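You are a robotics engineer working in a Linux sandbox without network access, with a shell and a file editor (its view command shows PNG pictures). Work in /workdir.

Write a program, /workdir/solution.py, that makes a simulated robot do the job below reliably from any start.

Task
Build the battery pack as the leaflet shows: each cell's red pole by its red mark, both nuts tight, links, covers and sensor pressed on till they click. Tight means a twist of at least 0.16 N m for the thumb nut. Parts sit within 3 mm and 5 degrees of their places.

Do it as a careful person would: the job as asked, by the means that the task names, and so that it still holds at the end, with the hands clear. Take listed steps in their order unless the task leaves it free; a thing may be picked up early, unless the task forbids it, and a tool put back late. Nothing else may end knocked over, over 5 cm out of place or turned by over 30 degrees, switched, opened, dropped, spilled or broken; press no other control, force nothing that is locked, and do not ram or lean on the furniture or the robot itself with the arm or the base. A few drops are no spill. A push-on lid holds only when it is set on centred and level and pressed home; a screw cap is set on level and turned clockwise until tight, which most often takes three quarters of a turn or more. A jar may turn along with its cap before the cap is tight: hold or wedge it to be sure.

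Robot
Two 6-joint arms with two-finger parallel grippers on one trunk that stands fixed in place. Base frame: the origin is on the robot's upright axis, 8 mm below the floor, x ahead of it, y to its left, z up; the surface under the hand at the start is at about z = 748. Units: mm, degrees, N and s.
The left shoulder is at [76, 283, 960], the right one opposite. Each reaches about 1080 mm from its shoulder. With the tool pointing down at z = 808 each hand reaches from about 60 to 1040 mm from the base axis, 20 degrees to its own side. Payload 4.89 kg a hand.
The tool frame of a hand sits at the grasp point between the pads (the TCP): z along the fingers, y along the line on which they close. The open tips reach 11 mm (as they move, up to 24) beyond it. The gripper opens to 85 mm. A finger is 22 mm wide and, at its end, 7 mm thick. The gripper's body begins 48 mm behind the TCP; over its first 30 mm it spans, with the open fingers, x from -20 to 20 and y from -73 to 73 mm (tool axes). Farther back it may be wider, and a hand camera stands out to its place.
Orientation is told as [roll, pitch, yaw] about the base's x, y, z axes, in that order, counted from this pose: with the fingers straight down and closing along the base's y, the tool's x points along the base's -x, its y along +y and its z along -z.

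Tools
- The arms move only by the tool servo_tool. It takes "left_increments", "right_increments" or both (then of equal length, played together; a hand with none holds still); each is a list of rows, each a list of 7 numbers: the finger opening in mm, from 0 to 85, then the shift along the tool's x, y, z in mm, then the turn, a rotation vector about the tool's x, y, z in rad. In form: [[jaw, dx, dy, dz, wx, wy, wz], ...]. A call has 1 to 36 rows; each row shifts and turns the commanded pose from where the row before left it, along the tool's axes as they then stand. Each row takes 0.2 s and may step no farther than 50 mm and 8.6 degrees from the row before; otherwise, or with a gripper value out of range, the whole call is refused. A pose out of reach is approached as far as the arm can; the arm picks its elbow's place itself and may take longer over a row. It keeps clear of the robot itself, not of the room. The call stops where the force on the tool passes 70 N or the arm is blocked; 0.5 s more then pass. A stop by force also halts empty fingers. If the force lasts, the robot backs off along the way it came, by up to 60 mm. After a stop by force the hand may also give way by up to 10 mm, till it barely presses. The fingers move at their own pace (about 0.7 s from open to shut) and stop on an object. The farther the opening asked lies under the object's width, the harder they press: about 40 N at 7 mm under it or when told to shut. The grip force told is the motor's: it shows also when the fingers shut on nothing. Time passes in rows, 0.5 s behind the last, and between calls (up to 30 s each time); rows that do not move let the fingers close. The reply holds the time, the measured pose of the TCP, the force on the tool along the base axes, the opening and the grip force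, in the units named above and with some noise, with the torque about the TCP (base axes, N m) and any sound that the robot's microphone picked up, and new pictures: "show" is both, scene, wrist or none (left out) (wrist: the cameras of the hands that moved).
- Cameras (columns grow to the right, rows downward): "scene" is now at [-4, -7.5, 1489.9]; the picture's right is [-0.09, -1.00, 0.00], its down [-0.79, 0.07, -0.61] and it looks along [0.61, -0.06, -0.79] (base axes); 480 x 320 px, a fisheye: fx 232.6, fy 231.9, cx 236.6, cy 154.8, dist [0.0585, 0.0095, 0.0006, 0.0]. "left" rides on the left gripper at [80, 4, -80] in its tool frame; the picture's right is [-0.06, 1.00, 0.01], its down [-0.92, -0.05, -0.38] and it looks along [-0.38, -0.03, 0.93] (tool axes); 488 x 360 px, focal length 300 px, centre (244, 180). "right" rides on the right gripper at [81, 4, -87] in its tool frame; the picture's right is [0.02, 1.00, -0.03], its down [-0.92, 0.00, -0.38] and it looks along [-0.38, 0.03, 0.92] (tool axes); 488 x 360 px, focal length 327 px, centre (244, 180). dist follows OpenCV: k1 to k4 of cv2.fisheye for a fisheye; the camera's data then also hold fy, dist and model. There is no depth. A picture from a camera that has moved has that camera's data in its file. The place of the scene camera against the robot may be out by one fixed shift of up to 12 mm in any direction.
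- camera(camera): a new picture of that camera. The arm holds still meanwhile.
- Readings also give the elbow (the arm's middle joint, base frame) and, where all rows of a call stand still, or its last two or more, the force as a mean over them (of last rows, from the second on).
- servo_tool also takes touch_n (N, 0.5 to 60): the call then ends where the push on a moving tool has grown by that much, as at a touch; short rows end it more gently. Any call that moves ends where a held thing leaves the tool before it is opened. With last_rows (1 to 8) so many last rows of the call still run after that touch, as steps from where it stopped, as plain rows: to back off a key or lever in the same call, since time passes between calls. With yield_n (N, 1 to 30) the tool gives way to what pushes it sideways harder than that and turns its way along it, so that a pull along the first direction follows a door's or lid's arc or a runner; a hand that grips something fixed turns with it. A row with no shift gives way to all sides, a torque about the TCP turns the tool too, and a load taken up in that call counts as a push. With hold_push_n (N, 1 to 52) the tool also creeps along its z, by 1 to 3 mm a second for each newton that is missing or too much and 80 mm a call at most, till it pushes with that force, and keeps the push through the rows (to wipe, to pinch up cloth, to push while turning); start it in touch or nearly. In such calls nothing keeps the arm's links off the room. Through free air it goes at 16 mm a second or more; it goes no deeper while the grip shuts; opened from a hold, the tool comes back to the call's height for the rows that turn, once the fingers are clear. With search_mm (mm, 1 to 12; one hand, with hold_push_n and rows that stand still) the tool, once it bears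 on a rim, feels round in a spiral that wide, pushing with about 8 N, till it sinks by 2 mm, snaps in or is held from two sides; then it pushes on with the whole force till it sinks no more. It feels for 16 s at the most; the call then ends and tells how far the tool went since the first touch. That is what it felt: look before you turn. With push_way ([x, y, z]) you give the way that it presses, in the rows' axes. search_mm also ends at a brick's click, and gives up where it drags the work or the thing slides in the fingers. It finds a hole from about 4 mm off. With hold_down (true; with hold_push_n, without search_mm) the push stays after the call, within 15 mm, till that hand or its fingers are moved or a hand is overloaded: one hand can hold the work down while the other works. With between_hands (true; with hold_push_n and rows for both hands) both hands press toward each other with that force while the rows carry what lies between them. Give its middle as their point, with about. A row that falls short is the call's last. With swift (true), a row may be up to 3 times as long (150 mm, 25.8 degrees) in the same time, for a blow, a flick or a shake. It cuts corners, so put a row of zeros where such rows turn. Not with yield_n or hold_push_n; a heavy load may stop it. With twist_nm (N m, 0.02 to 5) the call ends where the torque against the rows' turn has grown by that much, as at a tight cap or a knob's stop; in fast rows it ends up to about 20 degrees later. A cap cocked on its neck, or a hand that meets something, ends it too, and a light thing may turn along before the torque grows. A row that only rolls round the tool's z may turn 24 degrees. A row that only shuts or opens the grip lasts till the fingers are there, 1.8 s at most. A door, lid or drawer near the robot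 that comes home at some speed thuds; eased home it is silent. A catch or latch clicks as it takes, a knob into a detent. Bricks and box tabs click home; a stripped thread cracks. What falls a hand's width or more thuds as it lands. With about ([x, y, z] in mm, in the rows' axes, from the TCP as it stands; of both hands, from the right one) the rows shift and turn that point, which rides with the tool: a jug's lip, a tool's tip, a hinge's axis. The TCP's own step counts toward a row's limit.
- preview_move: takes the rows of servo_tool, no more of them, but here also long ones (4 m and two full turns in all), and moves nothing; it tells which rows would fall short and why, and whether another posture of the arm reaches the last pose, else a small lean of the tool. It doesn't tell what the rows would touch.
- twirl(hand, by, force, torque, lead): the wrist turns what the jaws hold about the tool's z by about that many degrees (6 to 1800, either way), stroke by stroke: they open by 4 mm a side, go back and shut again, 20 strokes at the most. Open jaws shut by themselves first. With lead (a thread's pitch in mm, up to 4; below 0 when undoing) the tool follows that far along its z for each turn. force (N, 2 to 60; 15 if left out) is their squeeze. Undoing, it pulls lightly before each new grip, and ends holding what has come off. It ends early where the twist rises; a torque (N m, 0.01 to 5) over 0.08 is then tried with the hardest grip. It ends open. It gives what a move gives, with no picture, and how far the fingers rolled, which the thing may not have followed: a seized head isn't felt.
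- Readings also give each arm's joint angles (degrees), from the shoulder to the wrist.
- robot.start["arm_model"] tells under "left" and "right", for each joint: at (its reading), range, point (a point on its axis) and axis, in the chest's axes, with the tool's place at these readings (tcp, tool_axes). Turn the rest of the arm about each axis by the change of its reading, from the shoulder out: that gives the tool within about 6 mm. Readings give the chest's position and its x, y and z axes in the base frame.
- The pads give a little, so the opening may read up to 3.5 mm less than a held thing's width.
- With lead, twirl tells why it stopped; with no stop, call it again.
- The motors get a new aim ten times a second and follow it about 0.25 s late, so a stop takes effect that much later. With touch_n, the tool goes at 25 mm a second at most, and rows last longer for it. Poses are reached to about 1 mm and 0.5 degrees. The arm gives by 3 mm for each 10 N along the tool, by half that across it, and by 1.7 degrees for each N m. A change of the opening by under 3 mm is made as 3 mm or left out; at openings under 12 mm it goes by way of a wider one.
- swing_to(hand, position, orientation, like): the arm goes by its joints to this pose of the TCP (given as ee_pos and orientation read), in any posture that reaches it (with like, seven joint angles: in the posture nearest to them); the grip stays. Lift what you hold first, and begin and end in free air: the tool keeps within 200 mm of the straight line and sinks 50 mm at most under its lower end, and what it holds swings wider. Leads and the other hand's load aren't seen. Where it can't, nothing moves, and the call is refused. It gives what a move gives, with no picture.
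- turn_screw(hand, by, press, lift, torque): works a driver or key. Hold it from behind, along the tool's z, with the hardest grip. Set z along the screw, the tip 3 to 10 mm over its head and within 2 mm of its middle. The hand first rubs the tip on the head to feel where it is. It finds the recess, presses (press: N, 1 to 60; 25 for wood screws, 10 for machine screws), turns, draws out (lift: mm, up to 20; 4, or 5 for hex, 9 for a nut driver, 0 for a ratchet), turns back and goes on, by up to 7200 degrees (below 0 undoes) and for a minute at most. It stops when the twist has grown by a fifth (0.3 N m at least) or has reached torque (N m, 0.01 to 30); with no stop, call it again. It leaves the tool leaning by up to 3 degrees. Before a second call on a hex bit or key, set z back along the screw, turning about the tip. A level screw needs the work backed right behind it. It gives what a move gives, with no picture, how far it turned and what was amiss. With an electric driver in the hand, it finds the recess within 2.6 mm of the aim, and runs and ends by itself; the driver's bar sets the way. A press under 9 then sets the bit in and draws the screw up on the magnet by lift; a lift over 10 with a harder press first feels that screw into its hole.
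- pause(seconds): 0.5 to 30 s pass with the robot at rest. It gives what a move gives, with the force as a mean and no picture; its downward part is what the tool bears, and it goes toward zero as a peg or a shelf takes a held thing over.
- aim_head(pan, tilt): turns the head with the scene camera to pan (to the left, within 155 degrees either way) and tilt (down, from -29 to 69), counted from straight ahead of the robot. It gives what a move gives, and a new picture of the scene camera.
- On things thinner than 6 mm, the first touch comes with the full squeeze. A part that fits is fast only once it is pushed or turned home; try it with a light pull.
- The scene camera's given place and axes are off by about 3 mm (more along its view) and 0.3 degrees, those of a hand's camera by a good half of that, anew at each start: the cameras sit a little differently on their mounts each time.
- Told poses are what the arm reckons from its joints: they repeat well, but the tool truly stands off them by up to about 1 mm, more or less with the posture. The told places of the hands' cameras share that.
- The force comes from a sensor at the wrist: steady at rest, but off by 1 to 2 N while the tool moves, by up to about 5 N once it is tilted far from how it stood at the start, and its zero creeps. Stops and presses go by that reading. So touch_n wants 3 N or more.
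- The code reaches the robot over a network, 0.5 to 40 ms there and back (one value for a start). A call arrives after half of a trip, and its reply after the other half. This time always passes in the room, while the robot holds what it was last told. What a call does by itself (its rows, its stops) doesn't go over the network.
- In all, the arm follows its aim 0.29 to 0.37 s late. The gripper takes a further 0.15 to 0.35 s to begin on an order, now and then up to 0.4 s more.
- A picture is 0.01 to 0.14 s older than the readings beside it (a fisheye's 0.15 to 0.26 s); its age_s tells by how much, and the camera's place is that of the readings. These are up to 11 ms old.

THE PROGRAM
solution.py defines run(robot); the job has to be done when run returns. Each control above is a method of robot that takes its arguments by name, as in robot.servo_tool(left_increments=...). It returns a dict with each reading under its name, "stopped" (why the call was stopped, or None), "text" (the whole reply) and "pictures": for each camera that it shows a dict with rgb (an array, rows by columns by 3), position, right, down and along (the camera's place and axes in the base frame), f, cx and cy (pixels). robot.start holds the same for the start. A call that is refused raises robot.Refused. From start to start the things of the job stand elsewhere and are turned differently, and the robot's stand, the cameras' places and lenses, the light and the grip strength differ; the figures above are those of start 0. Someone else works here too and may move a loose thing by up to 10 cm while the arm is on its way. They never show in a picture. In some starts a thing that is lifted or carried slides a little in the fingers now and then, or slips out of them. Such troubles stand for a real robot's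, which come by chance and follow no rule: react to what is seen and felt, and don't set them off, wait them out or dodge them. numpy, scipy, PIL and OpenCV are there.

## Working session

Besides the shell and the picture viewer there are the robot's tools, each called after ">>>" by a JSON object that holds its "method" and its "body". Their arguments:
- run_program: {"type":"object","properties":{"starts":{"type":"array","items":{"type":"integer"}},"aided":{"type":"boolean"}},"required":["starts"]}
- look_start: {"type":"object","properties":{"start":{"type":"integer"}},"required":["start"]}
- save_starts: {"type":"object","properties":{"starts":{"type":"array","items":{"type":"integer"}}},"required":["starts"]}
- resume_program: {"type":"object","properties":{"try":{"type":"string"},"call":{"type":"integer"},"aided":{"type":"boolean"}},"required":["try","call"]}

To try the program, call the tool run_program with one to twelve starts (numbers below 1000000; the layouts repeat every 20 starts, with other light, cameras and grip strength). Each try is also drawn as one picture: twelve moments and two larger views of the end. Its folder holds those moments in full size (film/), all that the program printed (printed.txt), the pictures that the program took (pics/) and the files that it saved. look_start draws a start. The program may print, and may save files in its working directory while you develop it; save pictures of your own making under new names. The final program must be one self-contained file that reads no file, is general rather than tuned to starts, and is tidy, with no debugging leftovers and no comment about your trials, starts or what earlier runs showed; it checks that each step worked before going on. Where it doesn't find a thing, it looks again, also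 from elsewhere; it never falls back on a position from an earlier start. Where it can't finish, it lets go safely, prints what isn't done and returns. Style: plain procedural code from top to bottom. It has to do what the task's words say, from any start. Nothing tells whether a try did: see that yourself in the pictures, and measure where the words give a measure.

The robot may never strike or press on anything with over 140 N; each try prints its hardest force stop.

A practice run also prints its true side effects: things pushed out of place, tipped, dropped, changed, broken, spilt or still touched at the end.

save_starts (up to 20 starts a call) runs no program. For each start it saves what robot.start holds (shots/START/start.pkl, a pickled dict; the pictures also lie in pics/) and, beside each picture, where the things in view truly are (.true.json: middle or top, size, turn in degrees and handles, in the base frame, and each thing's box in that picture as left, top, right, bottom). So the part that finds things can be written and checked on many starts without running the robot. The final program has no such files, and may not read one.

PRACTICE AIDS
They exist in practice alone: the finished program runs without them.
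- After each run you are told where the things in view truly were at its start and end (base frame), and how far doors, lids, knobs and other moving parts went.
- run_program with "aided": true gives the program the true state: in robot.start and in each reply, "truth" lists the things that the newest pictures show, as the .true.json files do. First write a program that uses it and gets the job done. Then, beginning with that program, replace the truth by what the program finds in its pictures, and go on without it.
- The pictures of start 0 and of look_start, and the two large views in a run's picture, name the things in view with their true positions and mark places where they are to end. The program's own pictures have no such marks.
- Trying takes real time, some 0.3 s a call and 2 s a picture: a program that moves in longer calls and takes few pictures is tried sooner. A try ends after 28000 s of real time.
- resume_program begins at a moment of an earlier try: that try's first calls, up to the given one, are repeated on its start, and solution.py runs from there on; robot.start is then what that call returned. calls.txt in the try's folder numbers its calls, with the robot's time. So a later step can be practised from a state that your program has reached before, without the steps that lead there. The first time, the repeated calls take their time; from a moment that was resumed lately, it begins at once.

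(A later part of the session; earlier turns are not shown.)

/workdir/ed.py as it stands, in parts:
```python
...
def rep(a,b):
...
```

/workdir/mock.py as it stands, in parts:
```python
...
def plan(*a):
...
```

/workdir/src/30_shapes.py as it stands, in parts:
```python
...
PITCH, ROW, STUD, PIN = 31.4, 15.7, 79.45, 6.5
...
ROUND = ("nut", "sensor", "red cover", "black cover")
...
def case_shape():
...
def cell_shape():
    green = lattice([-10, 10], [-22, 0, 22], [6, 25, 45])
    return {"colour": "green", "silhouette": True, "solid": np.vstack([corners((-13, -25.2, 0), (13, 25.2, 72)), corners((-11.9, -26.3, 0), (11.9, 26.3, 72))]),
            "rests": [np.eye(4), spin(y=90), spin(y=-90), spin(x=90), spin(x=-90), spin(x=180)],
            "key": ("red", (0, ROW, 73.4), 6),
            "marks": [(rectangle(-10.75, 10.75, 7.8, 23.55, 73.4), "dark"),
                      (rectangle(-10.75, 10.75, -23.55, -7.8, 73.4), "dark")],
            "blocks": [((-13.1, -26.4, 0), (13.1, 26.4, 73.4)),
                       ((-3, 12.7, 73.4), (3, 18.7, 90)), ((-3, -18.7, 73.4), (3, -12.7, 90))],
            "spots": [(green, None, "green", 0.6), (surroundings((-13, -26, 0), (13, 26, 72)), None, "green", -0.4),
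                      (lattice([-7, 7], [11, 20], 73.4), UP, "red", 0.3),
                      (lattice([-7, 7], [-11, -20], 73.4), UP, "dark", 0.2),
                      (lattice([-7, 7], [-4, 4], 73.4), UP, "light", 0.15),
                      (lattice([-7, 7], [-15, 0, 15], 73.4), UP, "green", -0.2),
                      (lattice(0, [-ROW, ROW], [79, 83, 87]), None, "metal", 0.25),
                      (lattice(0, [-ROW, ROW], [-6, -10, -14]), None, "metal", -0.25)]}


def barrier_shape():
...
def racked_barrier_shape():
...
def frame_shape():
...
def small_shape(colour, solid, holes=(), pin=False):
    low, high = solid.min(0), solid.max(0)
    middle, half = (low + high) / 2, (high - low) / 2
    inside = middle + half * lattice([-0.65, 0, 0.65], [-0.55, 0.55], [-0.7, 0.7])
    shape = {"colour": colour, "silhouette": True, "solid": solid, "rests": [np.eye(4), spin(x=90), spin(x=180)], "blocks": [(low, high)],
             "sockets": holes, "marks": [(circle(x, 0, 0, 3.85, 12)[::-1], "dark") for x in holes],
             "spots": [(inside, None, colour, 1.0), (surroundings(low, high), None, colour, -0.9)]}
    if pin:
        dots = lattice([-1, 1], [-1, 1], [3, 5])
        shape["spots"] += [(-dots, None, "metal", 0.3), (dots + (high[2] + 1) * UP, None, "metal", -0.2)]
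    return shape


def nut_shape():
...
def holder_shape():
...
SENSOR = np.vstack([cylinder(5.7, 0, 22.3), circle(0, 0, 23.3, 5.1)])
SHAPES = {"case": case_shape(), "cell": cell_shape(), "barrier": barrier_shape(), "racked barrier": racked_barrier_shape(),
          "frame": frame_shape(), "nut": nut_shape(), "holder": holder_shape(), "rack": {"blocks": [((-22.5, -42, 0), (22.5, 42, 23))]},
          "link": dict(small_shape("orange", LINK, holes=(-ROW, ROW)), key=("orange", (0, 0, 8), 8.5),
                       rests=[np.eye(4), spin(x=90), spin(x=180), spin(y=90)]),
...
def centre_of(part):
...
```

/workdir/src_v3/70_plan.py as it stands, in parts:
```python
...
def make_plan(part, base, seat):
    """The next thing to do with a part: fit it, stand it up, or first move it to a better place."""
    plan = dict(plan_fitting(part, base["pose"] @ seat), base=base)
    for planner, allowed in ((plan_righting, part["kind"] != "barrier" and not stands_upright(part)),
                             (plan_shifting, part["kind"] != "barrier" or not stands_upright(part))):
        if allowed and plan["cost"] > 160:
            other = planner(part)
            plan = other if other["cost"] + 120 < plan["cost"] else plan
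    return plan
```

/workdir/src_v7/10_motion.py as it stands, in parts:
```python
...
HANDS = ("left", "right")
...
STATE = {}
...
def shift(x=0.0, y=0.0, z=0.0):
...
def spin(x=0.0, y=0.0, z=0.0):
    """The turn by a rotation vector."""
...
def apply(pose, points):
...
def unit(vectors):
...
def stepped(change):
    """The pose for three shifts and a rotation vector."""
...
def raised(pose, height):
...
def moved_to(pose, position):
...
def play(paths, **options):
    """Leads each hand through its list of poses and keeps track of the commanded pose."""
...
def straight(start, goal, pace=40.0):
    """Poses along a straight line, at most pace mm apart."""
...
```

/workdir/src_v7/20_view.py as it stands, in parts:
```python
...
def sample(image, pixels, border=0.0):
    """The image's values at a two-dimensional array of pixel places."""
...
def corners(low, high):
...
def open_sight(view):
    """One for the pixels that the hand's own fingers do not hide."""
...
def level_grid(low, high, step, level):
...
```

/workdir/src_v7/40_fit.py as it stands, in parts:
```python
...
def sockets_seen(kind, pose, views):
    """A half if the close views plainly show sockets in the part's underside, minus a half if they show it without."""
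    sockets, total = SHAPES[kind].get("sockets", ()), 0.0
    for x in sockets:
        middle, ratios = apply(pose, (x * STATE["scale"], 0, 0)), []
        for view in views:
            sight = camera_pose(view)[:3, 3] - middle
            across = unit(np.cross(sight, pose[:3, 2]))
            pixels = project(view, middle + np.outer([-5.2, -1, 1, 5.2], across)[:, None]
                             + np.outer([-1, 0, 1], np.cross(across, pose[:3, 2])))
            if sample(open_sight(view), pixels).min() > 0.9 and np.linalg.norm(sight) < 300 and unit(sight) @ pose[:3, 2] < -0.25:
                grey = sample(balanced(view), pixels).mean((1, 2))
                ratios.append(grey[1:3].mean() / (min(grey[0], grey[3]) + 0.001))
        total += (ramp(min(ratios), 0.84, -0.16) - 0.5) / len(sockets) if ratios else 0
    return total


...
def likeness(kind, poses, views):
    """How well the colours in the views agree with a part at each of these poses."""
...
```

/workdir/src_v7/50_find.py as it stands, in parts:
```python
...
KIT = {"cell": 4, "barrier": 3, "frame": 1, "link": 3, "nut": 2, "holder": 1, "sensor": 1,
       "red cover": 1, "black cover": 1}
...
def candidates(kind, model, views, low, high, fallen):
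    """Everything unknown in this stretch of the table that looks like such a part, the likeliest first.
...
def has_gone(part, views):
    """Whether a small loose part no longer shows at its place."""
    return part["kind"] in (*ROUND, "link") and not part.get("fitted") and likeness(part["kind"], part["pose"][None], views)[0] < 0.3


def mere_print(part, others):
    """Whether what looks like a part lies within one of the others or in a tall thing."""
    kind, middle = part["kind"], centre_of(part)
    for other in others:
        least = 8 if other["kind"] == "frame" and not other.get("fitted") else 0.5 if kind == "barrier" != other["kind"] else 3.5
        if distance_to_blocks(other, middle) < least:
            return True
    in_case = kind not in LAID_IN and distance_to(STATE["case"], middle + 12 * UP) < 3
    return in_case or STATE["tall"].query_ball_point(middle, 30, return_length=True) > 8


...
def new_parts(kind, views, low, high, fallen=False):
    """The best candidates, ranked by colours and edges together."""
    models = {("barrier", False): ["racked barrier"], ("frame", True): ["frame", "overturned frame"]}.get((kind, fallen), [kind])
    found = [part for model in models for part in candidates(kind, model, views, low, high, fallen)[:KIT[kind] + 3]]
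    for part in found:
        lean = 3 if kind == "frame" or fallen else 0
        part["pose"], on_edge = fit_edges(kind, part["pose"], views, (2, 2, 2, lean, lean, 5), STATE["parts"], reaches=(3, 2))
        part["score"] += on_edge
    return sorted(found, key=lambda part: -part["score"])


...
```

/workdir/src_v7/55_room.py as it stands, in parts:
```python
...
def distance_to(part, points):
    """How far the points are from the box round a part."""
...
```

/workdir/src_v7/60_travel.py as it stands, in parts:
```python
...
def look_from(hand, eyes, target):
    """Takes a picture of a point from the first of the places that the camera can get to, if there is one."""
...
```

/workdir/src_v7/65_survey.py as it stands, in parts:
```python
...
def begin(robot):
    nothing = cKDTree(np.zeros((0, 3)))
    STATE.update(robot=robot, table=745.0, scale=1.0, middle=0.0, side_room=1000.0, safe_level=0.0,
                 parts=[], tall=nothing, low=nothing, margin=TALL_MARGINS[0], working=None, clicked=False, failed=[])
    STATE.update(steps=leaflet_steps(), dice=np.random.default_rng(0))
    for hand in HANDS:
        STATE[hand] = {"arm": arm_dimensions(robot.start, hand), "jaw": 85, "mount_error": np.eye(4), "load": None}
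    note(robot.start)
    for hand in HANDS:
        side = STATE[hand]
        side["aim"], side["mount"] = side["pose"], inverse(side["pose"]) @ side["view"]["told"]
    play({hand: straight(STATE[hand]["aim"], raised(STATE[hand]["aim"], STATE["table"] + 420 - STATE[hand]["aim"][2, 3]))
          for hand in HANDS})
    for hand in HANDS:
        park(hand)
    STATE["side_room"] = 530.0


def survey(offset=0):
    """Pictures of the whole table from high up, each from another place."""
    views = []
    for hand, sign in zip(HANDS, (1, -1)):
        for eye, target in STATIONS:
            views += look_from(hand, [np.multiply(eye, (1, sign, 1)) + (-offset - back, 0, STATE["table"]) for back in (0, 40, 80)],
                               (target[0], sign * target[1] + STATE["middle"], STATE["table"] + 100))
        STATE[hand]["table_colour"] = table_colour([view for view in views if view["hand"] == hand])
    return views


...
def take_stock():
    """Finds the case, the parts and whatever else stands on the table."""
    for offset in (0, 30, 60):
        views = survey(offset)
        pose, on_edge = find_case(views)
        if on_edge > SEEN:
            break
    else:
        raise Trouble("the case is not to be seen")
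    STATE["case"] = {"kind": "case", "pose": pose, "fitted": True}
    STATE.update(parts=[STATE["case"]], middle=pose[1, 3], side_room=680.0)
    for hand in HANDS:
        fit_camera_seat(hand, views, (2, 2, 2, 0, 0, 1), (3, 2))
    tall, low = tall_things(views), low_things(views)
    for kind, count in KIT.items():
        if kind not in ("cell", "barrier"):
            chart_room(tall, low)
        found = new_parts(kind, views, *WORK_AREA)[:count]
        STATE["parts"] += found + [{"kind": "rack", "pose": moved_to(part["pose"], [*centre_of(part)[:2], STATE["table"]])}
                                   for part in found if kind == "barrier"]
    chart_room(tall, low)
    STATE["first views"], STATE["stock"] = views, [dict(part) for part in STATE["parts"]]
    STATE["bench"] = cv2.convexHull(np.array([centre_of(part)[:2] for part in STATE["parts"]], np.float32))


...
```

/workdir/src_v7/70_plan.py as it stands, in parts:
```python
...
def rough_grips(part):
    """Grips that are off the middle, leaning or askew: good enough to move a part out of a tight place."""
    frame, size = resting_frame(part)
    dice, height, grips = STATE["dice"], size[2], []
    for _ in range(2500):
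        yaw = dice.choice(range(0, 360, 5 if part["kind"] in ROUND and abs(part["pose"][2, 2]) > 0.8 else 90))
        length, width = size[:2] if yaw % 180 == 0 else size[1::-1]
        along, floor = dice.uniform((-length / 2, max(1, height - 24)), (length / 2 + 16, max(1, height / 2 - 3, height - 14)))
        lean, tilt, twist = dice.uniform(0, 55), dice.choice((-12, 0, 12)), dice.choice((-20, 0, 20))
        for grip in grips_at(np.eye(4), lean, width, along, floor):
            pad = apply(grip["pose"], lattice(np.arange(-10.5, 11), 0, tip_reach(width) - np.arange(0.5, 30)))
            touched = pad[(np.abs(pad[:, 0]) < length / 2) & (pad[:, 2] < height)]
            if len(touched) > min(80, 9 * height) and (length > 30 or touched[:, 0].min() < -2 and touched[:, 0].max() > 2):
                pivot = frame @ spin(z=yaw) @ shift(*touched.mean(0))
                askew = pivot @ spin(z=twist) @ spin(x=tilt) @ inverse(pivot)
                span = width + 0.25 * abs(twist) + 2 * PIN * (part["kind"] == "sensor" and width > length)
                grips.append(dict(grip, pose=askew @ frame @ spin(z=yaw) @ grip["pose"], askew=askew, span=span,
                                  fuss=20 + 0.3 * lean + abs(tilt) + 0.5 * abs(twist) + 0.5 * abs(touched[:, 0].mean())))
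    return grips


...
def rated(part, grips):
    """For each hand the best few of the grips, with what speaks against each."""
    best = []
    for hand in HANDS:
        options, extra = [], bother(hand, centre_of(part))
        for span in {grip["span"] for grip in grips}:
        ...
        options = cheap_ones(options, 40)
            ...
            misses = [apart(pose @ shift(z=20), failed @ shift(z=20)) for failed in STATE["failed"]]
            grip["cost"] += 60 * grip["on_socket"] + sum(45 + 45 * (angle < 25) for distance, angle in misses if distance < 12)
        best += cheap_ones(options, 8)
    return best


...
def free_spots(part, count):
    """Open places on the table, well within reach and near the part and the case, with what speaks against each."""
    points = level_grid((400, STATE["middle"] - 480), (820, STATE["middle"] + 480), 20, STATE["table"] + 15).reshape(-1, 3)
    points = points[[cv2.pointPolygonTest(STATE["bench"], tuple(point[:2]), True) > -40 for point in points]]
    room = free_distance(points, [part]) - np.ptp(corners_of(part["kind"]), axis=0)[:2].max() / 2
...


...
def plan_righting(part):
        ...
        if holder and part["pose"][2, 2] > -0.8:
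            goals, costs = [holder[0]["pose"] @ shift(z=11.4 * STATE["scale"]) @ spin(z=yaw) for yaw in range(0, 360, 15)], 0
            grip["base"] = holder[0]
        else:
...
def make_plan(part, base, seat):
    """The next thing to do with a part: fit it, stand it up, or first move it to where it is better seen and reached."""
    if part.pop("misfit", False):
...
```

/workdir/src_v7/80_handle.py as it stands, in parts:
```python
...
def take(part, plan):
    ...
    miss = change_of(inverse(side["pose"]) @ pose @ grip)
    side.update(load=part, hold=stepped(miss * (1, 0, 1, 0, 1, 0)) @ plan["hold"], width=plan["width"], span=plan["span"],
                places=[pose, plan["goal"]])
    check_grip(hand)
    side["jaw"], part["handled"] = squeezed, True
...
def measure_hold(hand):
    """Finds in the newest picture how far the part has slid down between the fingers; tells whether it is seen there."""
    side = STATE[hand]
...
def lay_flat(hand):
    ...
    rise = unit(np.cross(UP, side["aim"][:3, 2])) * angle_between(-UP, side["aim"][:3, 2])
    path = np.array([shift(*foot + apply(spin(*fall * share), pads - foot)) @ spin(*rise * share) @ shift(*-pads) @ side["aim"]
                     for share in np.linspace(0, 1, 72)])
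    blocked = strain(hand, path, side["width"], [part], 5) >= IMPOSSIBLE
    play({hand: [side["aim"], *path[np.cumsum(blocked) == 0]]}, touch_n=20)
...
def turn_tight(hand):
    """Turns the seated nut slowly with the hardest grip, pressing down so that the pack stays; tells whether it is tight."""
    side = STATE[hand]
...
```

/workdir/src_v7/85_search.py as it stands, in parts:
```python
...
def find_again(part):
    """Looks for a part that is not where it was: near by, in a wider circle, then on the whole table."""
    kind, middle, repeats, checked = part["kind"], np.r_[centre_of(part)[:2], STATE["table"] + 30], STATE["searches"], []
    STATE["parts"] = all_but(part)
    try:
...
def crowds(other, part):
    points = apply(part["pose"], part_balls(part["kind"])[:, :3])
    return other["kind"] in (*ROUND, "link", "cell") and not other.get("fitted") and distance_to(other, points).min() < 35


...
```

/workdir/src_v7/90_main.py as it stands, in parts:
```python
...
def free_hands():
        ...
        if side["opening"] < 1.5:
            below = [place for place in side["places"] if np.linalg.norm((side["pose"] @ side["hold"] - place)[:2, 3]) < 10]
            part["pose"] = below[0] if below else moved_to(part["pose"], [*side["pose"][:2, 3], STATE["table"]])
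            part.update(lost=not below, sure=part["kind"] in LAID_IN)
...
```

```bash
cd /workdir && python ed.py sight_blocked && python - <<'E'
from ed import *
rep('''    return {"colour": "green", "silhouette": True, "solid": np.vstack([corners((-13, -25.2, 0), (13, 25.2, 72)), corners((-11.9, -26.3, 0), (11.9, 26.3, 72))]),
            "rests": [np.eye(4), spin(y=90), spin(y=-90), spin(x=90), spin(x=-90), spin(x=180)],
            "key": ("red", (0, ROW, 73.4), 6),
''','''    solid = np.vstack([corners((-13, -25.2, 0), (13, 25.2, 72)), corners((-11.9, -26.3, 0), (11.9, 26.3, 72))])
    return {"colour": "green", "silhouette": True, "solid": solid, "key": ("red", (0, ROW, 73.4), 6),
            "rests": [np.eye(4), spin(y=90), spin(y=-90), spin(x=90), spin(x=-90), spin(x=180)],
''')
rep('''    shape = {"colour": colour, "silhouette": True, "solid": solid, "rests": [np.eye(4), spin(x=90), spin(x=180)], "blocks": [(low, high)],
             "sockets": holes, "marks"''','''    shape = {"colour": colour, "silhouette": True, "solid": solid, "blocks": [(low, high)], "sockets": holes,
             "rests": [np.eye(4), spin(x=90), spin(x=180)],
             "marks"''')
rep('''SHAPES = {"case": case_shape(), "cell": cell_shape(), "barrier": barrier_shape(), "racked barrier": racked_barrier_shape(),
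          "frame": frame_shape(), "nut": nut_shape(), "holder": holder_shape(), "rack": {"blocks": [((-22.5, -42, 0), (22.5, 42, 23))]},
''','''SHAPES = {"case": case_shape(), "cell": cell_shape(), "frame": frame_shape(), "nut": nut_shape(),
          "barrier": barrier_shape(), "racked barrier": racked_barrier_shape(),
          "holder": holder_shape(), "rack": {"blocks": [((-22.5, -42, 0), (22.5, 42, 23))]},
''')
rep('''            if sample(open_sight(view), pixels).min() > 0.9 and np.linalg.norm(sight) < 300 and unit(sight) @ pose[:3, 2] < -0.25:
''','''            faced = np.linalg.norm(sight) < 300 and unit(sight) @ pose[:3, 2] < -0.25
            if faced and sample(open_sight(view), pixels).min() > 0.9:
''')
rep('''    models = {("barrier", False): ["racked barrier"], ("frame", True): ["frame", "overturned frame"]}.get((kind, fallen), [kind])
    found = [part for model in models for part in candidates(kind, model, views, low, high, fallen)[:KIT[kind] + 3]]
''','''    models = {("barrier", False): ["racked barrier"], ("frame", True): ["frame", "overturned frame"]}
    found = [part for model in models.get((kind, fallen), [kind])
             for part in candidates(kind, model, views, low, high, fallen)[:KIT[kind] + 3]]
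''')
rep('''    play({hand: straight(STATE[hand]["aim"], raised(STATE[hand]["aim"], STATE["table"] + 420 - STATE[hand]["aim"][2, 3]))
          for hand in HANDS})
''','''    aims = {hand: STATE[hand]["aim"] for hand in HANDS}
    play({hand: straight(aim, raised(aim, STATE["table"] + 420 - aim[2, 3])) for hand, aim in aims.items()})
''')
rep('''            views += look_from(hand, [np.multiply(eye, (1, sign, 1)) + (-offset - back, 0, STATE["table"]) for back in (0, 40, 80)],
                               (target[0], sign * target[1] + STATE["middle"], STATE["table"] + 100))
''','''            eyes = [np.multiply(eye, (1, sign, 1)) + (-offset - back, 0, STATE["table"]) for back in (0, 40, 80)]
            views += look_from(hand, eyes, (target[0], sign * target[1] + STATE["middle"], STATE["table"] + 100))
''')
rep('''        STATE["parts"] += found + [{"kind": "rack", "pose": moved_to(part["pose"], [*centre_of(part)[:2], STATE["table"]])}
                                   for part in found if kind == "barrier"]
''','''        racks = [{"kind": "rack", "pose": moved_to(part["pose"], [*centre_of(part)[:2], STATE["table"]])}
                 for part in found if kind == "barrier"]
        STATE["parts"] += found + racks
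''')
rep('''            if len(touched) > min(80, 9 * height) and (length > 30 or touched[:, 0].min() < -2 and touched[:, 0].max() > 2):
''','''            round_middle = np.any(touched[:, 0] < -2) and np.any(touched[:, 0] > 2)
            if len(touched) > min(80, 9 * height) and (length > 30 or round_middle):
''')
rep('''                grips.append(dict(grip, pose=askew @ frame @ spin(z=yaw) @ grip["pose"], askew=askew, span=span,
                                  fuss=20 + 0.3 * lean + abs(tilt) + 0.5 * abs(twist) + 0.5 * abs(touched[:, 0].mean())))
''','''                fuss = 20 + 0.3 * lean + abs(tilt) + 0.5 * abs(twist) + 0.5 * abs(touched[:, 0].mean())
                pose = askew @ frame @ spin(z=yaw) @ grip["pose"]
                grips.append(dict(grip, pose=pose, askew=askew, span=span, fuss=fuss))
''')
rep('''    points = level_grid((400, STATE["middle"] - 480), (820, STATE["middle"] + 480), 20, STATE["table"] + 15).reshape(-1, 3)
''','''    low, high = (400, STATE["middle"] - 480), (820, STATE["middle"] + 480)
    points = level_grid(low, high, 20, STATE["table"] + 15).reshape(-1, 3)
''')
rep('''            goals, costs = [holder[0]["pose"] @ shift(z=11.4 * STATE["scale"]) @ spin(z=yaw) for yaw in range(0, 360, 15)], 0
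''','''            seat = holder[0]["pose"] @ shift(z=11.4 * STATE["scale"])
            goals, costs = [seat @ spin(z=yaw) for yaw in range(0, 360, 15)], 0
''')
rep('''    side.update(load=part, hold=stepped(miss * (1, 0, 1, 0, 1, 0)) @ plan["hold"], width=plan["width"], span=plan["span"],
                places=[pose, plan["goal"]])
''','''    side.update(load=part, hold=stepped(miss * (1, 0, 1, 0, 1, 0)) @ plan["hold"],
                width=plan["width"], span=plan["span"], places=[pose, plan["goal"]])
''')
rep('''    path = np.array([shift(*foot + apply(spin(*fall * share), pads - foot)) @ spin(*rise * share) @ shift(*-pads) @ side["aim"]
                     for share in np.linspace(0, 1, 72)])
''','''    path = np.array([shift(*foot + apply(spin(*fall * share), pads - foot)) @ spin(*rise * share)
                     for share in np.linspace(0, 1, 72)]) @ shift(*-pads) @ side["aim"]
''')
rep('''    return other["kind"] in (*ROUND, "link", "cell") and not other.get("fitted") and distance_to(other, points).min() < 35
''','''    movable = other["kind"] in (*ROUND, "link", "cell") and not other.get("fitted")
    return movable and distance_to(other, points).min() < 35
''')
rep('''            below = [place for place in side["places"] if np.linalg.norm((side["pose"] @ side["hold"] - place)[:2, 3]) < 10]
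''','''            held_at = side["pose"] @ side["hold"]
            below = [place for place in side["places"] if np.linalg.norm((held_at - place)[:2, 3]) < 10]
''')
rep('''    return part["kind"] in (*ROUND, "link") and not part.get("fitted") and likeness(part["kind"], part["pose"][None], views)[0] < 0.3
''','''    loose = part["kind"] in (*ROUND, "link") and not part.get("fitted")
    return loose and likeness(part["kind"], part["pose"][None], views)[0] < 0.3
''')
rep('''        least = 8 if other["kind"] == "frame" and not other.get("fitted") else 0.5 if kind == "barrier" != other["kind"] else 3.5
''','''        loose_frame = other["kind"] == "frame" and not other.get("fitted")
        least = 8 if loose_frame else 0.5 if kind == "barrier" != other["kind"] else 3.5
''')
rep('''            grip["cost"] += 60 * grip["on_socket"] + sum(45 + 45 * (angle < 25) for distance, angle in misses if distance < 12)
''','''            grip["cost"] += sum(45 + 45 * (angle < 25) for distance, angle in misses if distance < 12)
            grip["cost"] += 60 * grip["on_socket"]
''')
rep('"""The next thing to do with a part: fit it, stand it up, or first move it to where it is better seen and reached."""','"""The next thing to do with a part: fit it, stand it up, or first move it to a better place."""')
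rep('"""Finds in the newest picture how far the part has slid down between the fingers; tells whether it is seen there."""','"""Finds in the newest picture how far the part has slid between the fingers; tells whether it is seen there."""')
rep('"""Turns the seated nut slowly with the hardest grip, pressing down so that the pack stays; tells whether it is tight."""','"""Turns the seated nut slowly with the hardest grip, pressing the pack down; tells whether it is tight."""')
rep('''    kind, middle, repeats, checked = part["kind"], np.r_[centre_of(part)[:2], STATE["table"] + 30], STATE["searches"], []
''','''    kind, middle = part["kind"], np.r_[centre_of(part)[:2], STATE["table"] + 30]
    repeats, checked = STATE["searches"], []
''')
E
python wrap.py | sed -n '/-----/,$p'; cat src/10_motion.py src/20_view.py src/55_room.py src/60_travel.py
```

```text
def sight_blocked(eye, target):
    """How badly tall things and parts stand between an eye and a point."""
    tall = STATE["tall"].query(np.linspace(eye, target, 14)[:-3])[0].min() < 25
    return 2 * tall + any(behind(eye, target[None], part["pose"], np.array(SHAPES[part["kind"]]["blocks"]) * STATE["scale"])[0]
                          for part in STATE["parts"] if distance_to_blocks(part, target) > 2)

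-----
"""Builds the battery pack: barriers, cells, top frame, nuts, links, sensor and covers.

Lengths are in mm and angles in degrees. A pose is a 4 x 4 matrix in the base frame.
"""
import cv2
import numpy as np
from scipy import ndimage
from scipy.spatial import cKDTree
from scipy.spatial.transform import Rotation

HANDS = ("left", "right")
UP = np.array([0.0, 0.0, 1.0])
DOWNWARD = np.diag([-1.0, 1.0, -1.0, 1.0])
TABLE_TINT = np.array([1.04, 1.04, 0.92])
STEP_NOISE = np.array([0.4, 0.4, 0.4, 0.2, 0.2, 0.2])
STATE = {}


class Trouble(Exception):
    """A step did not work out; the text says what was seen or felt."""


# ---------------------------------------------------------------- poses

def shift(x=0.0, y=0.0, z=0.0):
    pose = np.eye(4)
    pose[:3, 3] = x, y, z
    return pose


def spin(x=0.0, y=0.0, z=0.0):
    """The turn by a rotation vector."""
    pose = np.eye(4)
    pose[:3, :3] = cv2.Rodrigues(np.radians([x, y, z]))[0]
    return pose


def inverse(pose):
    return np.linalg.inv(pose)


def apply(pose, points):
    return np.asarray(points, float) @ pose[:3, :3].T + pose[:3, 3]


def turn_of(pose):
    return Rotation.from_matrix(pose[:3, :3]).as_rotvec(degrees=True)


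def unit(vectors):
    vectors = np.asarray(vectors, float)
    return vectors / np.maximum(np.linalg.norm(vectors, axis=-1, keepdims=True), 1e-9)


def heading(vector):
    return float(np.degrees(np.arctan2(vector[1], vector[0])))


def angle_between(first, second):
    return float(np.degrees(np.arccos(np.clip(unit(first) @ unit(second), -1, 1))))


def apart(first, second):
    """Distance and angle between two poses."""
    step = inverse(first) @ second
    return float(np.linalg.norm(step[:3, 3])), float(np.linalg.norm(turn_of(step)))


def stepped(change):
    """The pose for three shifts and a rotation vector."""
    return shift(*change[:3]) @ spin(*change[3:6])


def change_of(pose):
    return np.r_[pose[:3, 3], turn_of(pose)]


def raised(pose, height):
    return shift(z=height) @ pose


def moved_to(pose, position):
    result = pose.copy()
    result[:3, 3] = position
    return result


# ---------------------------------------------------------------- the arms

def arm_dimensions(start, hand):
    model = start["arm_model"][hand]
    points, across = np.array(model["point"]), np.array(model["axis"][1])
    flat = points - np.outer(points @ across, across)
    return {"base": points[0] + start["chest position"],
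            "upper": np.linalg.norm(flat[3] - flat[0]),
            "fore": np.linalg.norm(flat[4] - flat[3]),
            "side": (points[6] - points[0]) @ across,
            "wrist": abs((points[6] - points[5]) @ model["axis"][5]),
            "tool": abs((model["tcp"] - points[5]) @ model["axis"][6])}


def posture(hand, pose):
    """Where the arm's corners stand for a tool pose, and the slack left before a joint's limit."""
    arm = STATE[hand]["arm"]
    along = pose[:3, 2]
    head = pose[:3, 3] - arm["tool"] * along
    out = head - arm["base"]
    azimuth = np.arctan2(out[1], out[0]) - np.arcsin(np.clip(arm["side"] / np.hypot(*out[:2]), -1, 1))
    ahead = np.array([np.cos(azimuth), np.sin(azimuth), 0.0])
    across = np.array([-ahead[1], ahead[0], 0.0])
    link = unit(np.cross(along, across))
    knuckle = head - arm["wrist"] * link
    wrist = knuckle - arm["side"] * across
    far, high = (wrist - arm["base"]) @ ahead, wrist[2] - arm["base"][2]
    span = np.hypot(far, high)
    bend = (span ** 2 + arm["upper"] ** 2 - arm["fore"] ** 2) / (2 * span * arm["upper"])
    rise = np.arctan2(high, far) + np.arccos(np.clip(bend, -1, 1))
    elbow = arm["base"] + arm["upper"] * (np.cos(rise) * ahead + np.sin(rise) * UP)
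    roll = float(np.degrees(np.arctan2(link @ pose[:3, 1], -link @ pose[:3, 0])))
    slack = min(arm["upper"] + arm["fore"] - 5 - span, far - 190, np.hypot(*head[:2]) - 240, 4 * (164 - abs(roll)),
                4 * (62 - abs(angle_between(along, across) - 90)))
    joints = [arm["base"] + arm["side"] * across, elbow + arm["side"] * across, elbow, wrist, knuckle, head]
    return {"joints": np.array(joints), "roll": roll, "slack": slack}


def with_roll(hand, pose, roll):
    return pose @ spin(z=roll - posture(hand, pose)["roll"])


def tip_reach(opening):
    """How far the finger tips stand beyond the grasp point."""
    return float(np.interp(opening, [0, 6, 15, 25, 35, 45, 55, 70, 85],
                           [24.0, 24.0, 24.0, 23.6, 22.8, 21.5, 19.6, 16.0, 10.7]))


def note(reply):
    """Keeps the readings, sounds and pictures of a reply."""
    STATE["clicked"] |= any(sound in str(reply.get("heard")) for sound in ("snap", "click"))
    for hand in HANDS:
        side = STATE[hand]
        if hand + "_ee_pos" in reply:
            pose = shift(*reply[hand + "_ee_pos"])
            pose[:3, :3] = Rotation.from_euler("xyz", reply[hand + "_orientation"], degrees=True).as_matrix()
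            side["pose"] = pose @ DOWNWARD
            side["opening"] = reply[hand + "_grip_width"]
            side["twist"] = reply[hand + "_wrist_torque"][2]
        if hand in reply.get("pictures", {}):
            side["view"] = make_view(hand, reply["pictures"][hand])
    return reply


def play(paths, **options):
    """Leads each hand through its list of poses and keeps track of the commanded pose."""
    count = max(len(path) for path in paths.values())
    show = options.pop("show", None)
    for first in range(0, count, 36):
        rows = {}
        for hand, path in paths.items():
            side = STATE[hand]
            rows[hand + "_increments"] = []
            for index in range(first, min(first + 36, count)):
                step = inverse(side["aim"]) @ path[min(index, len(path) - 1)]
                move, turn = np.round(step[:3, 3], 1), np.round(np.radians(turn_of(step)), 3)
                rows[hand + "_increments"].append(np.r_[side["jaw"], move, turn].tolist())
                side["aim"] = side["aim"] @ shift(*move) @ spin(*np.degrees(turn))
        if show and first + 36 >= count:
            options["show"] = show
        try:
            reply = note(STATE["robot"].servo_tool(**rows, **options))
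        except STATE["robot"].Refused as refusal:
            for hand in paths:
                STATE[hand]["aim"] = STATE[hand]["pose"]
            raise Trouble(f"a move was refused: {refusal}")
        if reply["stopped"]:
            break
    for hand in paths:
        side = STATE[hand]
        if reply["stopped"] or "hold_push_n" in options or "out of reach" in reply["text"]:
            side["aim"] = side["pose"]
    return reply


def trim_aim(hand):
    """In free air: draws the reckoned commanded pose toward the measured one, which moves in coarse steps."""
    side = STATE[hand]
    miss = change_of(inverse(side["aim"]) @ side["pose"])
    side["aim"] = side["aim"] @ stepped(miss - np.clip(0.6 * miss, -STEP_NOISE, STEP_NOISE))


def straight(start, goal, pace=40.0):
    """Poses along a straight line, at most pace mm apart."""
    distance, angle = apart(start, goal)
    count = int(max(1, np.ceil(distance / pace), np.ceil(angle / 8)))
    turn = turn_of(inverse(start) @ goal)
    return [moved_to(start @ spin(*turn * share), start[:3, 3] + share * (goal[:3, 3] - start[:3, 3]))
            for share in np.arange(1, count + 1) / count]


def sweep(hand, start, goal, pace=40.0):
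    """Like straight, but the wrist turns the way round that its last joint allows."""
    first, last = posture(hand, start)["roll"], posture(hand, goal)["roll"]
    lean = unit(np.cross(start[:3, 2], goal[:3, 2])) * angle_between(start[:3, 2], goal[:3, 2])
    distance = np.linalg.norm(goal[:3, 3] - start[:3, 3])
    count = int(max(1, np.ceil(distance / pace), np.ceil(np.hypot(last - first, np.linalg.norm(lean)) / 7)))
    path = [start]
    for share in np.arange(1, count + 1) / count:
        pose = moved_to(spin(*lean * share) @ start, start[:3, 3] + share * (goal[:3, 3] - start[:3, 3]))
        path += straight(path[-1], with_roll(hand, pose, first + share * (last - first)), pace + 1)
    return path[1:]


# ---------------------------------------------------------------- pictures

def make_view(hand, picture):
    """A hand camera's picture with what is needed to measure in it."""
    told = shift(*picture["position"])
    told[:3, :3] = Rotation.from_matrix(np.array([picture["right"], picture["down"], picture["along"]]).T).as_matrix()
    return {"hand": hand, "rgb": np.asarray(picture["rgb"]), "told": told, "f": picture["f"],
            "centre": np.array([picture["cx"] - 0.5, picture["cy"] - 0.5]),
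            "tool": STATE[hand]["pose"], "opening": STATE[hand]["opening"]}


def camera_pose(view):
    return view["told"] @ STATE[view["hand"]]["mount_error"]


def project(view, points):
    local = apply(inverse(camera_pose(view)), points)
    return local[..., :2] / np.maximum(local[..., 2:], 1.0) * view["f"] + view["centre"]


def sample(image, pixels, border=0.0):
    """The image's values at a two-dimensional array of pixel places."""
    pixels = np.clip(pixels, -9, 9999).astype(np.float32)
    return cv2.remap(image, pixels[..., 0], pixels[..., 1], cv2.INTER_LINEAR, borderValue=(border,) * 4)


def corners(low, high):
    return np.array([[x, y, z] for x in (low[0], high[0]) for y in (low[1], high[1]) for z in (low[2], high[2])], float)


def open_sight(view):
    """One for the pixels that the hand's own fingers do not hide."""
    if "sight" not in view:
        mask = np.ones(view["rgb"].shape[:2], np.float32)
        half, tip = view["opening"] / 2, tip_reach(view["opening"])
        for side in (-1, 1):
            outline = np.vstack([corners((-13, side * (half - 0.5), tip - 45), (13, side * (half + 15), tip + 2)),
                                 corners((-18, side * (half + 5), tip - 60), (18, side * (half + 33), tip - 40))])
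            pixels = project(view, apply(view["tool"], outline))
            cv2.fillConvexPoly(mask, cv2.convexHull(np.round(pixels).astype(np.int32)), 0)
        view["sight"] = mask
    return view["sight"]


def table_colour(views):
    """The commonest colour among the bright, even stretches of these pictures."""
    pixels = []
    for view in views:
        small = cv2.resize(view["rgb"], None, fx=0.25, fy=0.25, interpolation=cv2.INTER_AREA).astype(np.float32)
        even = cv2.morphologyEx(small.mean(2), cv2.MORPH_GRADIENT, np.ones((5, 5))) < 14
        pixels.append(small[even])
    pixels = np.vstack(pixels)
    return np.median(pixels[pixels.sum(1) > 0.75 * np.percentile(pixels.sum(1), 90)], axis=0)


def balanced(view):
    """The picture with the camera's colour cast taken out, the table being about one in brightness."""
    if "balanced" not in view:
        view["balanced"] = (view["rgb"] * (TABLE_TINT / STATE[view["hand"]]["table_colour"])).astype(np.float32)
    return view["balanced"]


def level_grid(low, high, step, level):
    xs, ys = np.arange(low[0], high[0], step), np.arange(low[1], high[1], step)
    return np.stack(np.broadcast_arrays(xs[:, None], ys[None, :], level), -1).astype(float)


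def level_homography(view, grid):
    """Takes a level grid's column and row to the view's pixel."""
    local = apply(inverse(camera_pose(view)), [grid[0, 1], grid[1, 0], grid[0, 0]])
    lens = np.array([[view["f"], 0, view["centre"][0]], [0, view["f"], view["centre"][1]], [0, 0, 1]])
    return lens @ np.array([local[0] - local[2], local[1] - local[2], local[2]]).T


def from_above(view, image, grid):
    """The image laid onto a level grid of points, and where the view shows the grid."""
    mapping, size, flags = level_homography(view, grid), grid.shape[1::-1], cv2.INTER_LINEAR | cv2.WARP_INVERSE_MAP
    ahead = mapping[2, 2] + mapping[2, 0] * np.arange(size[0]) + mapping[2, 1] * np.arange(size[1])[:, None] > 20
    shown = cv2.warpPerspective(open_sight(view), mapping, size, flags=flags) > 0.99
    return cv2.warpPerspective(image, mapping, size, flags=flags), shown & ahead


# ---------------------------------------------------------------- what is in the way

# Tall things are charted some 15 mm too wide, so the hand's margin from them may shrink where a part lies close by.
TALL_MARGINS = (12, 9, 6, 3, 0, -3, -6, -8, -10, -12, -13, -14, -15)
ARM_RADIUS = 62.0


def edge_agreement(views, greys, grid):
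    """How well the edges in the views coincide when they are laid onto a level grid."""
    total, power, seen = 0j, 0.0, 0.0
    for view, grey in zip(views, greys):
        image, shown = from_above(view, grey, grid)
        shown = cv2.erode(shown.astype(np.float32), np.ones((7, 7)))
        image = cv2.GaussianBlur(image, (0, 0), 0.8)
        slope = (cv2.Sobel(image, -1, 1, 0) + 1j * cv2.Sobel(image, -1, 0, 1)) / 8
        slope *= shown / (np.abs(slope) + 0.03)
        total, power, seen = total + slope, power + np.abs(slope) ** 2, seen + shown
    common = cv2.blur(np.abs(total) ** 2 - power, (7, 7))
    return common / cv2.blur((seen + 1) * (power + 0.015 * seen) + 0.1, (7, 7))


def tall_things(views):
    """Points above the table at which the views agree better than anywhere else along their rays."""
    grids = [level_grid(*WORK_AREA, 3, STATE["table"] + height) for height in range(0, 330, 7)]
    greys = [cv2.GaussianBlur(np.log(balanced(view).min(2) + 0.15), (0, 0), 0.7) for view in views]
    agreement = np.array([edge_agreement(views, greys, grid) for grid in grids], np.float32)
    likely = agreement > 0.3
    points, scores = np.concatenate([grid[where] for grid, where in zip(grids, likely)]), agreement[likely]
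    wins, bare, seen = 0.0, 0.0, 0.0
    for view, grey in zip(views, greys):
        size = view["rgb"].shape[1::-1]
        best = np.max([cv2.warpPerspective(layer, level_homography(view, grid), size)
                       for layer, grid in zip(agreement, grids)], 0)
        pixels = project(view, points)[:, ::-1].T
        shown = ndimage.map_coordinates(open_sight(view), pixels, order=0)
        wins, seen = wins + shown * (scores > ndimage.map_coordinates(best, pixels, order=1) - 0.03), seen + shown
        plain = (colour_map(view, "table") > 0.5) & (cv2.morphologyEx(grey, cv2.MORPH_GRADIENT, np.ones((5, 5))) < 0.1)
        bare = bare + shown * ndimage.map_coordinates(plain, pixels, order=0)
    heights = points[:, 2] - STATE["table"]
    points = points[(wins > 0.6 * seen) & (wins > 3) & (bare < 0.15 * seen) & (heights > 30) & (heights < 298)]
    return points[cKDTree(points).query_ball_point(points, 20, return_length=True) > 40]


def low_things(views):
    """Points on whatever covers a patch of the table."""
    grid = level_grid(*WORK_AREA, 2.5, STATE["table"] + 3)
    share, seen = colour_share("table", views, grid)
    return grid[ndimage.binary_opening((share < 0.25) & (seen > 1), np.ones((2, 2)))] + 5 * UP


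def distance_to(part, points):
    """How far the points are from the box round a part."""
    box, local = corners_of(part["kind"]), apply(inverse(part["pose"]), points)
    return np.linalg.norm(local - np.clip(local, box.min(0), box.max(0)), axis=-1)


def chart_room(tall, low):
    """Keeps what else stands on the table, apart from the parts."""
    for part in STATE["parts"]:
        tall, low = tall[distance_to(part, tall) > 35], low[distance_to(part, low) > 6]
    columns = [tall[tall[:, 2] - drop > STATE["table"] + 25] - drop * UP for drop in range(0, 320, 12)]
    STATE["tall"] = cKDTree(np.unique(np.round(np.vstack(columns) / 12), axis=0) * 12)
    STATE["low"] = cKDTree(low)


def hand_balls(hand, opening):
    """Balls that cover the hand, as rows of x, y, z in the tool's frame and radius; the pads' ends come first."""
    half, tip = opening / 2, tip_reach(opening)
    balls = [(x, side * (half + 3.5), tip - 3.5, 3.5) for side in (-1, 1) for x in (-8, -3, 3, 8)]
    for side in (-1, 1):
        balls += [(x, side * (half + 6.3), tip - back, 6.3) for x in (-5, 5) for back in (13, 21, 30, 39)]
        balls += [(0, side * (half + 15), tip - back, 17) for back in (58, 76)]
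    balls += [(0, y, z, 25) for y in (-50, -25, 0, 25, 50) for z in (-72, -98)]
    balls += [(0, 0, z, 48) for z in (-130, -165, -200)] + [(-43, 0, -101, 29), (52, 0, -115, 25)]
    return np.array(balls + [(*(STATE[hand]["mount"][:3, 3] + (3, 0, -15)), 32)])


def arm_balls(hand, pose):
    """Balls along the arm, from the upper arm, which is stouter, round the elbow to the wrist."""
    places = np.r_[0.4:0.9:0.15, 1, 1.5, 2:3:0.17, 3:5.1:0.5]
    middles = [np.interp(places, range(6), axis) for axis in posture(hand, pose)["joints"].T]
    return np.c_[np.transpose(middles), ARM_RADIUS + 14 * (places < 2)]


def part_balls(kind):
    """Balls that fill the box round a part."""
    low, high = corners_of(kind).min(0), corners_of(kind).max(0)
    radius = min(np.min(high - low) / 2, 7)
    middles = lattice(*[np.linspace(a + radius, b - radius, int((b - a - 2 * radius) / 12 + 1.99)) for a, b in zip(low, high)])
    return np.c_[middles, np.full(len(middles), radius)]


def free_distance(points, without=(), margin=TALL_MARGINS[0]):
    """How far each point is from everything on the table."""
    distances = [STATE["tall"].query(points, distance_upper_bound=150)[0] - margin,
                 STATE["low"].query(points, distance_upper_bound=120)[0]]
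    distances += [distance_to_blocks(part, points) for part in all_but(*without)]
    return np.min(distances, 0)


def distance_to_blocks(part, points):
    local = apply(inverse(part["pose"]), points)
    return np.min([np.linalg.norm(local - np.clip(local, low, high), axis=-1)
                   for low, high in np.array(SHAPES[part["kind"]]["blocks"]) * STATE["scale"]], 0)


def parked(hand):
    """Where a hand waits while the other one works."""
    base = STATE[hand]["arm"]["base"]
    return shift(base[0] + 320, 0.75 * base[1] + 0.4 * STATE["middle"], STATE["table"] + 620) @ DOWNWARD


def clearance(hand, poses, opening, without=()):
    """For each tool pose, how far hand, arm and load stay from things, table, the sides and the other arm."""
    balls, load = hand_balls(hand, opening), STATE[hand]["load"]
    if load and not any(load is part for part in without):
        carried = part_balls(load["kind"])
        balls = np.vstack([balls, np.c_[apply(STATE[hand]["hold"], carried[:, :3]), carried[:, 3]]])
        without = [load, *without]
    balls = np.array([np.vstack([np.c_[apply(pose, balls[:, :3]), balls[:, 3]], arm_balls(hand, pose)]) for pose in poses])
    middles = balls[..., :3]
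    above = middles[..., 2] - STATE["table"]
    above[:, :8] = 4 * above[:, :8] - 3
    other = HANDS[hand == "left"]
    rival = np.vstack([arm_balls(other, parked(other))[:, :3], apply(parked(other), [(0, 0, -20), (30, 0, -110)])])
    margins = np.where(balls[..., 3] < ARM_RADIUS, STATE["margin"], max(STATE["margin"], 8))
    distances = [free_distance(middles, without, margins), above, cKDTree(rival).query(middles)[0] - 100,
                 STATE["side_room"] - np.abs(middles[..., 1] - STATE["middle"])]
    return np.min(np.min(distances, 0) - balls[..., 3], 1)


# ---------------------------------------------------------------- moving about and looking

IMPOSSIBLE = 1000.0


def strain(hand, poses, opening, without=(), wanted=15.0):
    """What speaks against each pose: a joint near its limit, or too little room."""
    slack = np.array([posture(hand, pose)["slack"] for pose in poses])
    costs = np.maximum(0, 25 - slack) + IMPOSSIBLE * (slack < 2)
    if np.any(slack >= 2):
        room = clearance(hand, np.array(poses)[slack >= 2], opening, without)
        costs[slack >= 2] += 60 * np.maximum(0, 1 - room / wanted) ** 2 + IMPOSSIBLE * (room < wanted / 3 - 2.5)
    return costs


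def within_reach(hand, pose):
    """The pose, shifted toward or away from the shoulder as far as the arm needs."""
    if posture(hand, pose)["slack"] >= 2:
        return pose
    outward, roll = unit((pose[:3, 3] - STATE[hand]["arm"]["base"])[:2]), posture(hand, pose)["roll"]
    for step in sorted(range(-300, 301, 10), key=abs):
        moved = with_roll(hand, shift(*outward * step) @ pose, roll)
        if posture(hand, moved)["slack"] >= 2:
            return moved
    return pose


def route(hand, start, goal, level, pace):
    """Up to a level, across, and down."""
    first, last = (within_reach(hand, raised(pose, max(0, level - pose[2, 3]))) for pose in (start, goal))
    path = [start]
    for one, other in ((start, first), (first, last), (last, goal)):
        for pose in sweep(hand, one, other, pace):
            path += straight(path[-1], within_reach(hand, pose), pace + 1)
        path.append(path[-1])
    return path[1:] + straight(path[-1], goal, pace)


def free_way(hand, goal):
    """The lowest free way for a hand to a pose, if there is one."""
    side = STATE[hand]
    start, opening = side["aim"], side["opening"] if side["load"] else side["jaw"]
    lowest, options = max(min(start[2, 3], goal[2, 3]), STATE["safe_level"]), []
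    for level in np.arange(lowest, max(lowest + 1, STATE["table"] + 500), 30):
        path = np.array([start] + route(hand, start, goal, level, 20))
        room, wanted = clearance(hand, path, opening), 18
        for end in (0, -1):
            gone = [np.linalg.norm((pose - path[end])[:2, 3]) + 2 * apart(pose, path[end])[1] for pose in path]
            wanted = np.minimum(wanted, room[end] - 2 + 0.25 * np.array(gone))
        options.append((np.max(wanted - room), level))
        if options[-1][0] <= 0:
            break
    lack, level = min(options)
    return [start, *route(hand, start, goal, level, 25 if side["load"] else 40)] if lack < 9 else []


def follow(hand, path, show=None):
    """Leads a hand along a way and makes sure that it has got to the end."""
    if not path:
        raise Trouble(f"the {hand} hand has no free way to the place")
    side, goal = STATE[hand], path[-1]
    for _ in range(2):
        reply = play({hand: path + [goal]}, show=show)
        trim_aim(hand)
        if "left the tool" in str(reply["stopped"]):
            raise Trouble("it has slipped out of the fingers")
        if reply["stopped"]:
            STATE["safe_level"] = min(side["pose"][2, 3] + 80, STATE["table"] + 350)
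            raise Trouble(f"the {hand} hand met something on its way")
        if apart(side["pose"], goal)[0] < 4:
            return
        if apart(side["pose"], goal)[0] > 25:
            break
        path = straight(side["aim"], goal, 10)
    raise Trouble(f"the {hand} hand did not get where it was sent")


def travel(hand, goal, show=None):
    follow(hand, free_way(hand, goal), show)


def ready_fingers(hand, opening):
    """Sets the opening of the empty fingers for the next way, rising first if they need more room to move."""
    side = STATE[hand]
    if abs(opening - side["opening"]) > 2:
        poses = [within_reach(hand, raised(side["aim"], height)) for height in range(0, 121, 20)]
        room = np.min([clearance(hand, poses, width) for width in np.linspace(side["opening"], opening, 4)], 0)
        rise = np.argmax(room >= min(8, room.max() - 2))
        if rise:
            play({hand: [step for lower, upper in zip(poses, poses[1:rise + 1]) for step in straight(lower, upper)]})
    side["jaw"] = opening


def eye_poses(hand, eye, target):
    """The tool poses that put the hand's camera at a place, looking at a point, and what speaks against each."""
    way = unit(np.subtract(target, eye))
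    camera = shift(*eye) @ spin(*unit(np.cross(-UP, way)) * angle_between(-UP, way)) @ DOWNWARD
    poses = [camera @ spin(z=roll) @ spin(x=-4) @ inverse(STATE[hand]["mount"]) for roll in range(0, 360, 15)]
    now = posture(hand, STATE[hand]["aim"])["roll"]
    effort = [0.5 * angle_between(pose[:3, 2], -UP) + 0.05 * abs(posture(hand, pose)["roll"] - now) for pose in poses]
    return poses, strain(hand, poses, 85, wanted=30) + effort


def look_from(hand, eyes, target):
    """Takes a picture of a point from the first of the places that the camera can get to, if there is one."""
    for eye in eyes:
        poses, costs = eye_poses(hand, eye, target)
        if costs.min() < IMPOSSIBLE:
            take_turn(hand)
            ready_fingers(hand, 85)
            path = free_way(hand, poses[np.argmin(costs)])
            if path:
                follow(hand, path, show="wrist")
                return [STATE[hand]["view"]]
    return []


def sight_blocked(eye, target):
    """How badly tall things and parts stand between an eye and a point."""
    tall = STATE["tall"].query(np.linspace(eye, target, 14)[:-3])[0].min() < 25
    return 2 * tall + any(behind(eye, target[None], part["pose"], np.array(SHAPES[part["kind"]]["blocks"]) * STATE["scale"])[0]
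                          for part in STATE["parts"] if distance_to_blocks(part, target) > 2)


def look_round(hand, target, distance, ways):
    """Pictures of a point from several ways, each given as a heading and an angle from the upright."""
    views = []
    for azimuth, slant in ways:
        eyes = [target + apply(spin(z=azimuth + aside) @ spin(y=slant * steeper), UP) * distance * farther
                for steeper in (1, 0.7, 0.3) for farther in (1, 1.25, 1.6) for aside in (0, 25, -25, 55, -55)]
        views += look_from(hand, (eye for badly in (0, 1) for eye in eyes if sight_blocked(eye, target) == badly), target)
    return views


def park(hand):
    """Takes a hand up and out of the other's way."""
    ready_fingers(hand, 85)
    travel(hand, parked(hand))


def take_turn(hand):
    """Parks the hand that worked last when the other one is to work."""
    if STATE["working"] not in (hand, None):
        park(STATE["working"])
    STATE["working"] = hand
```

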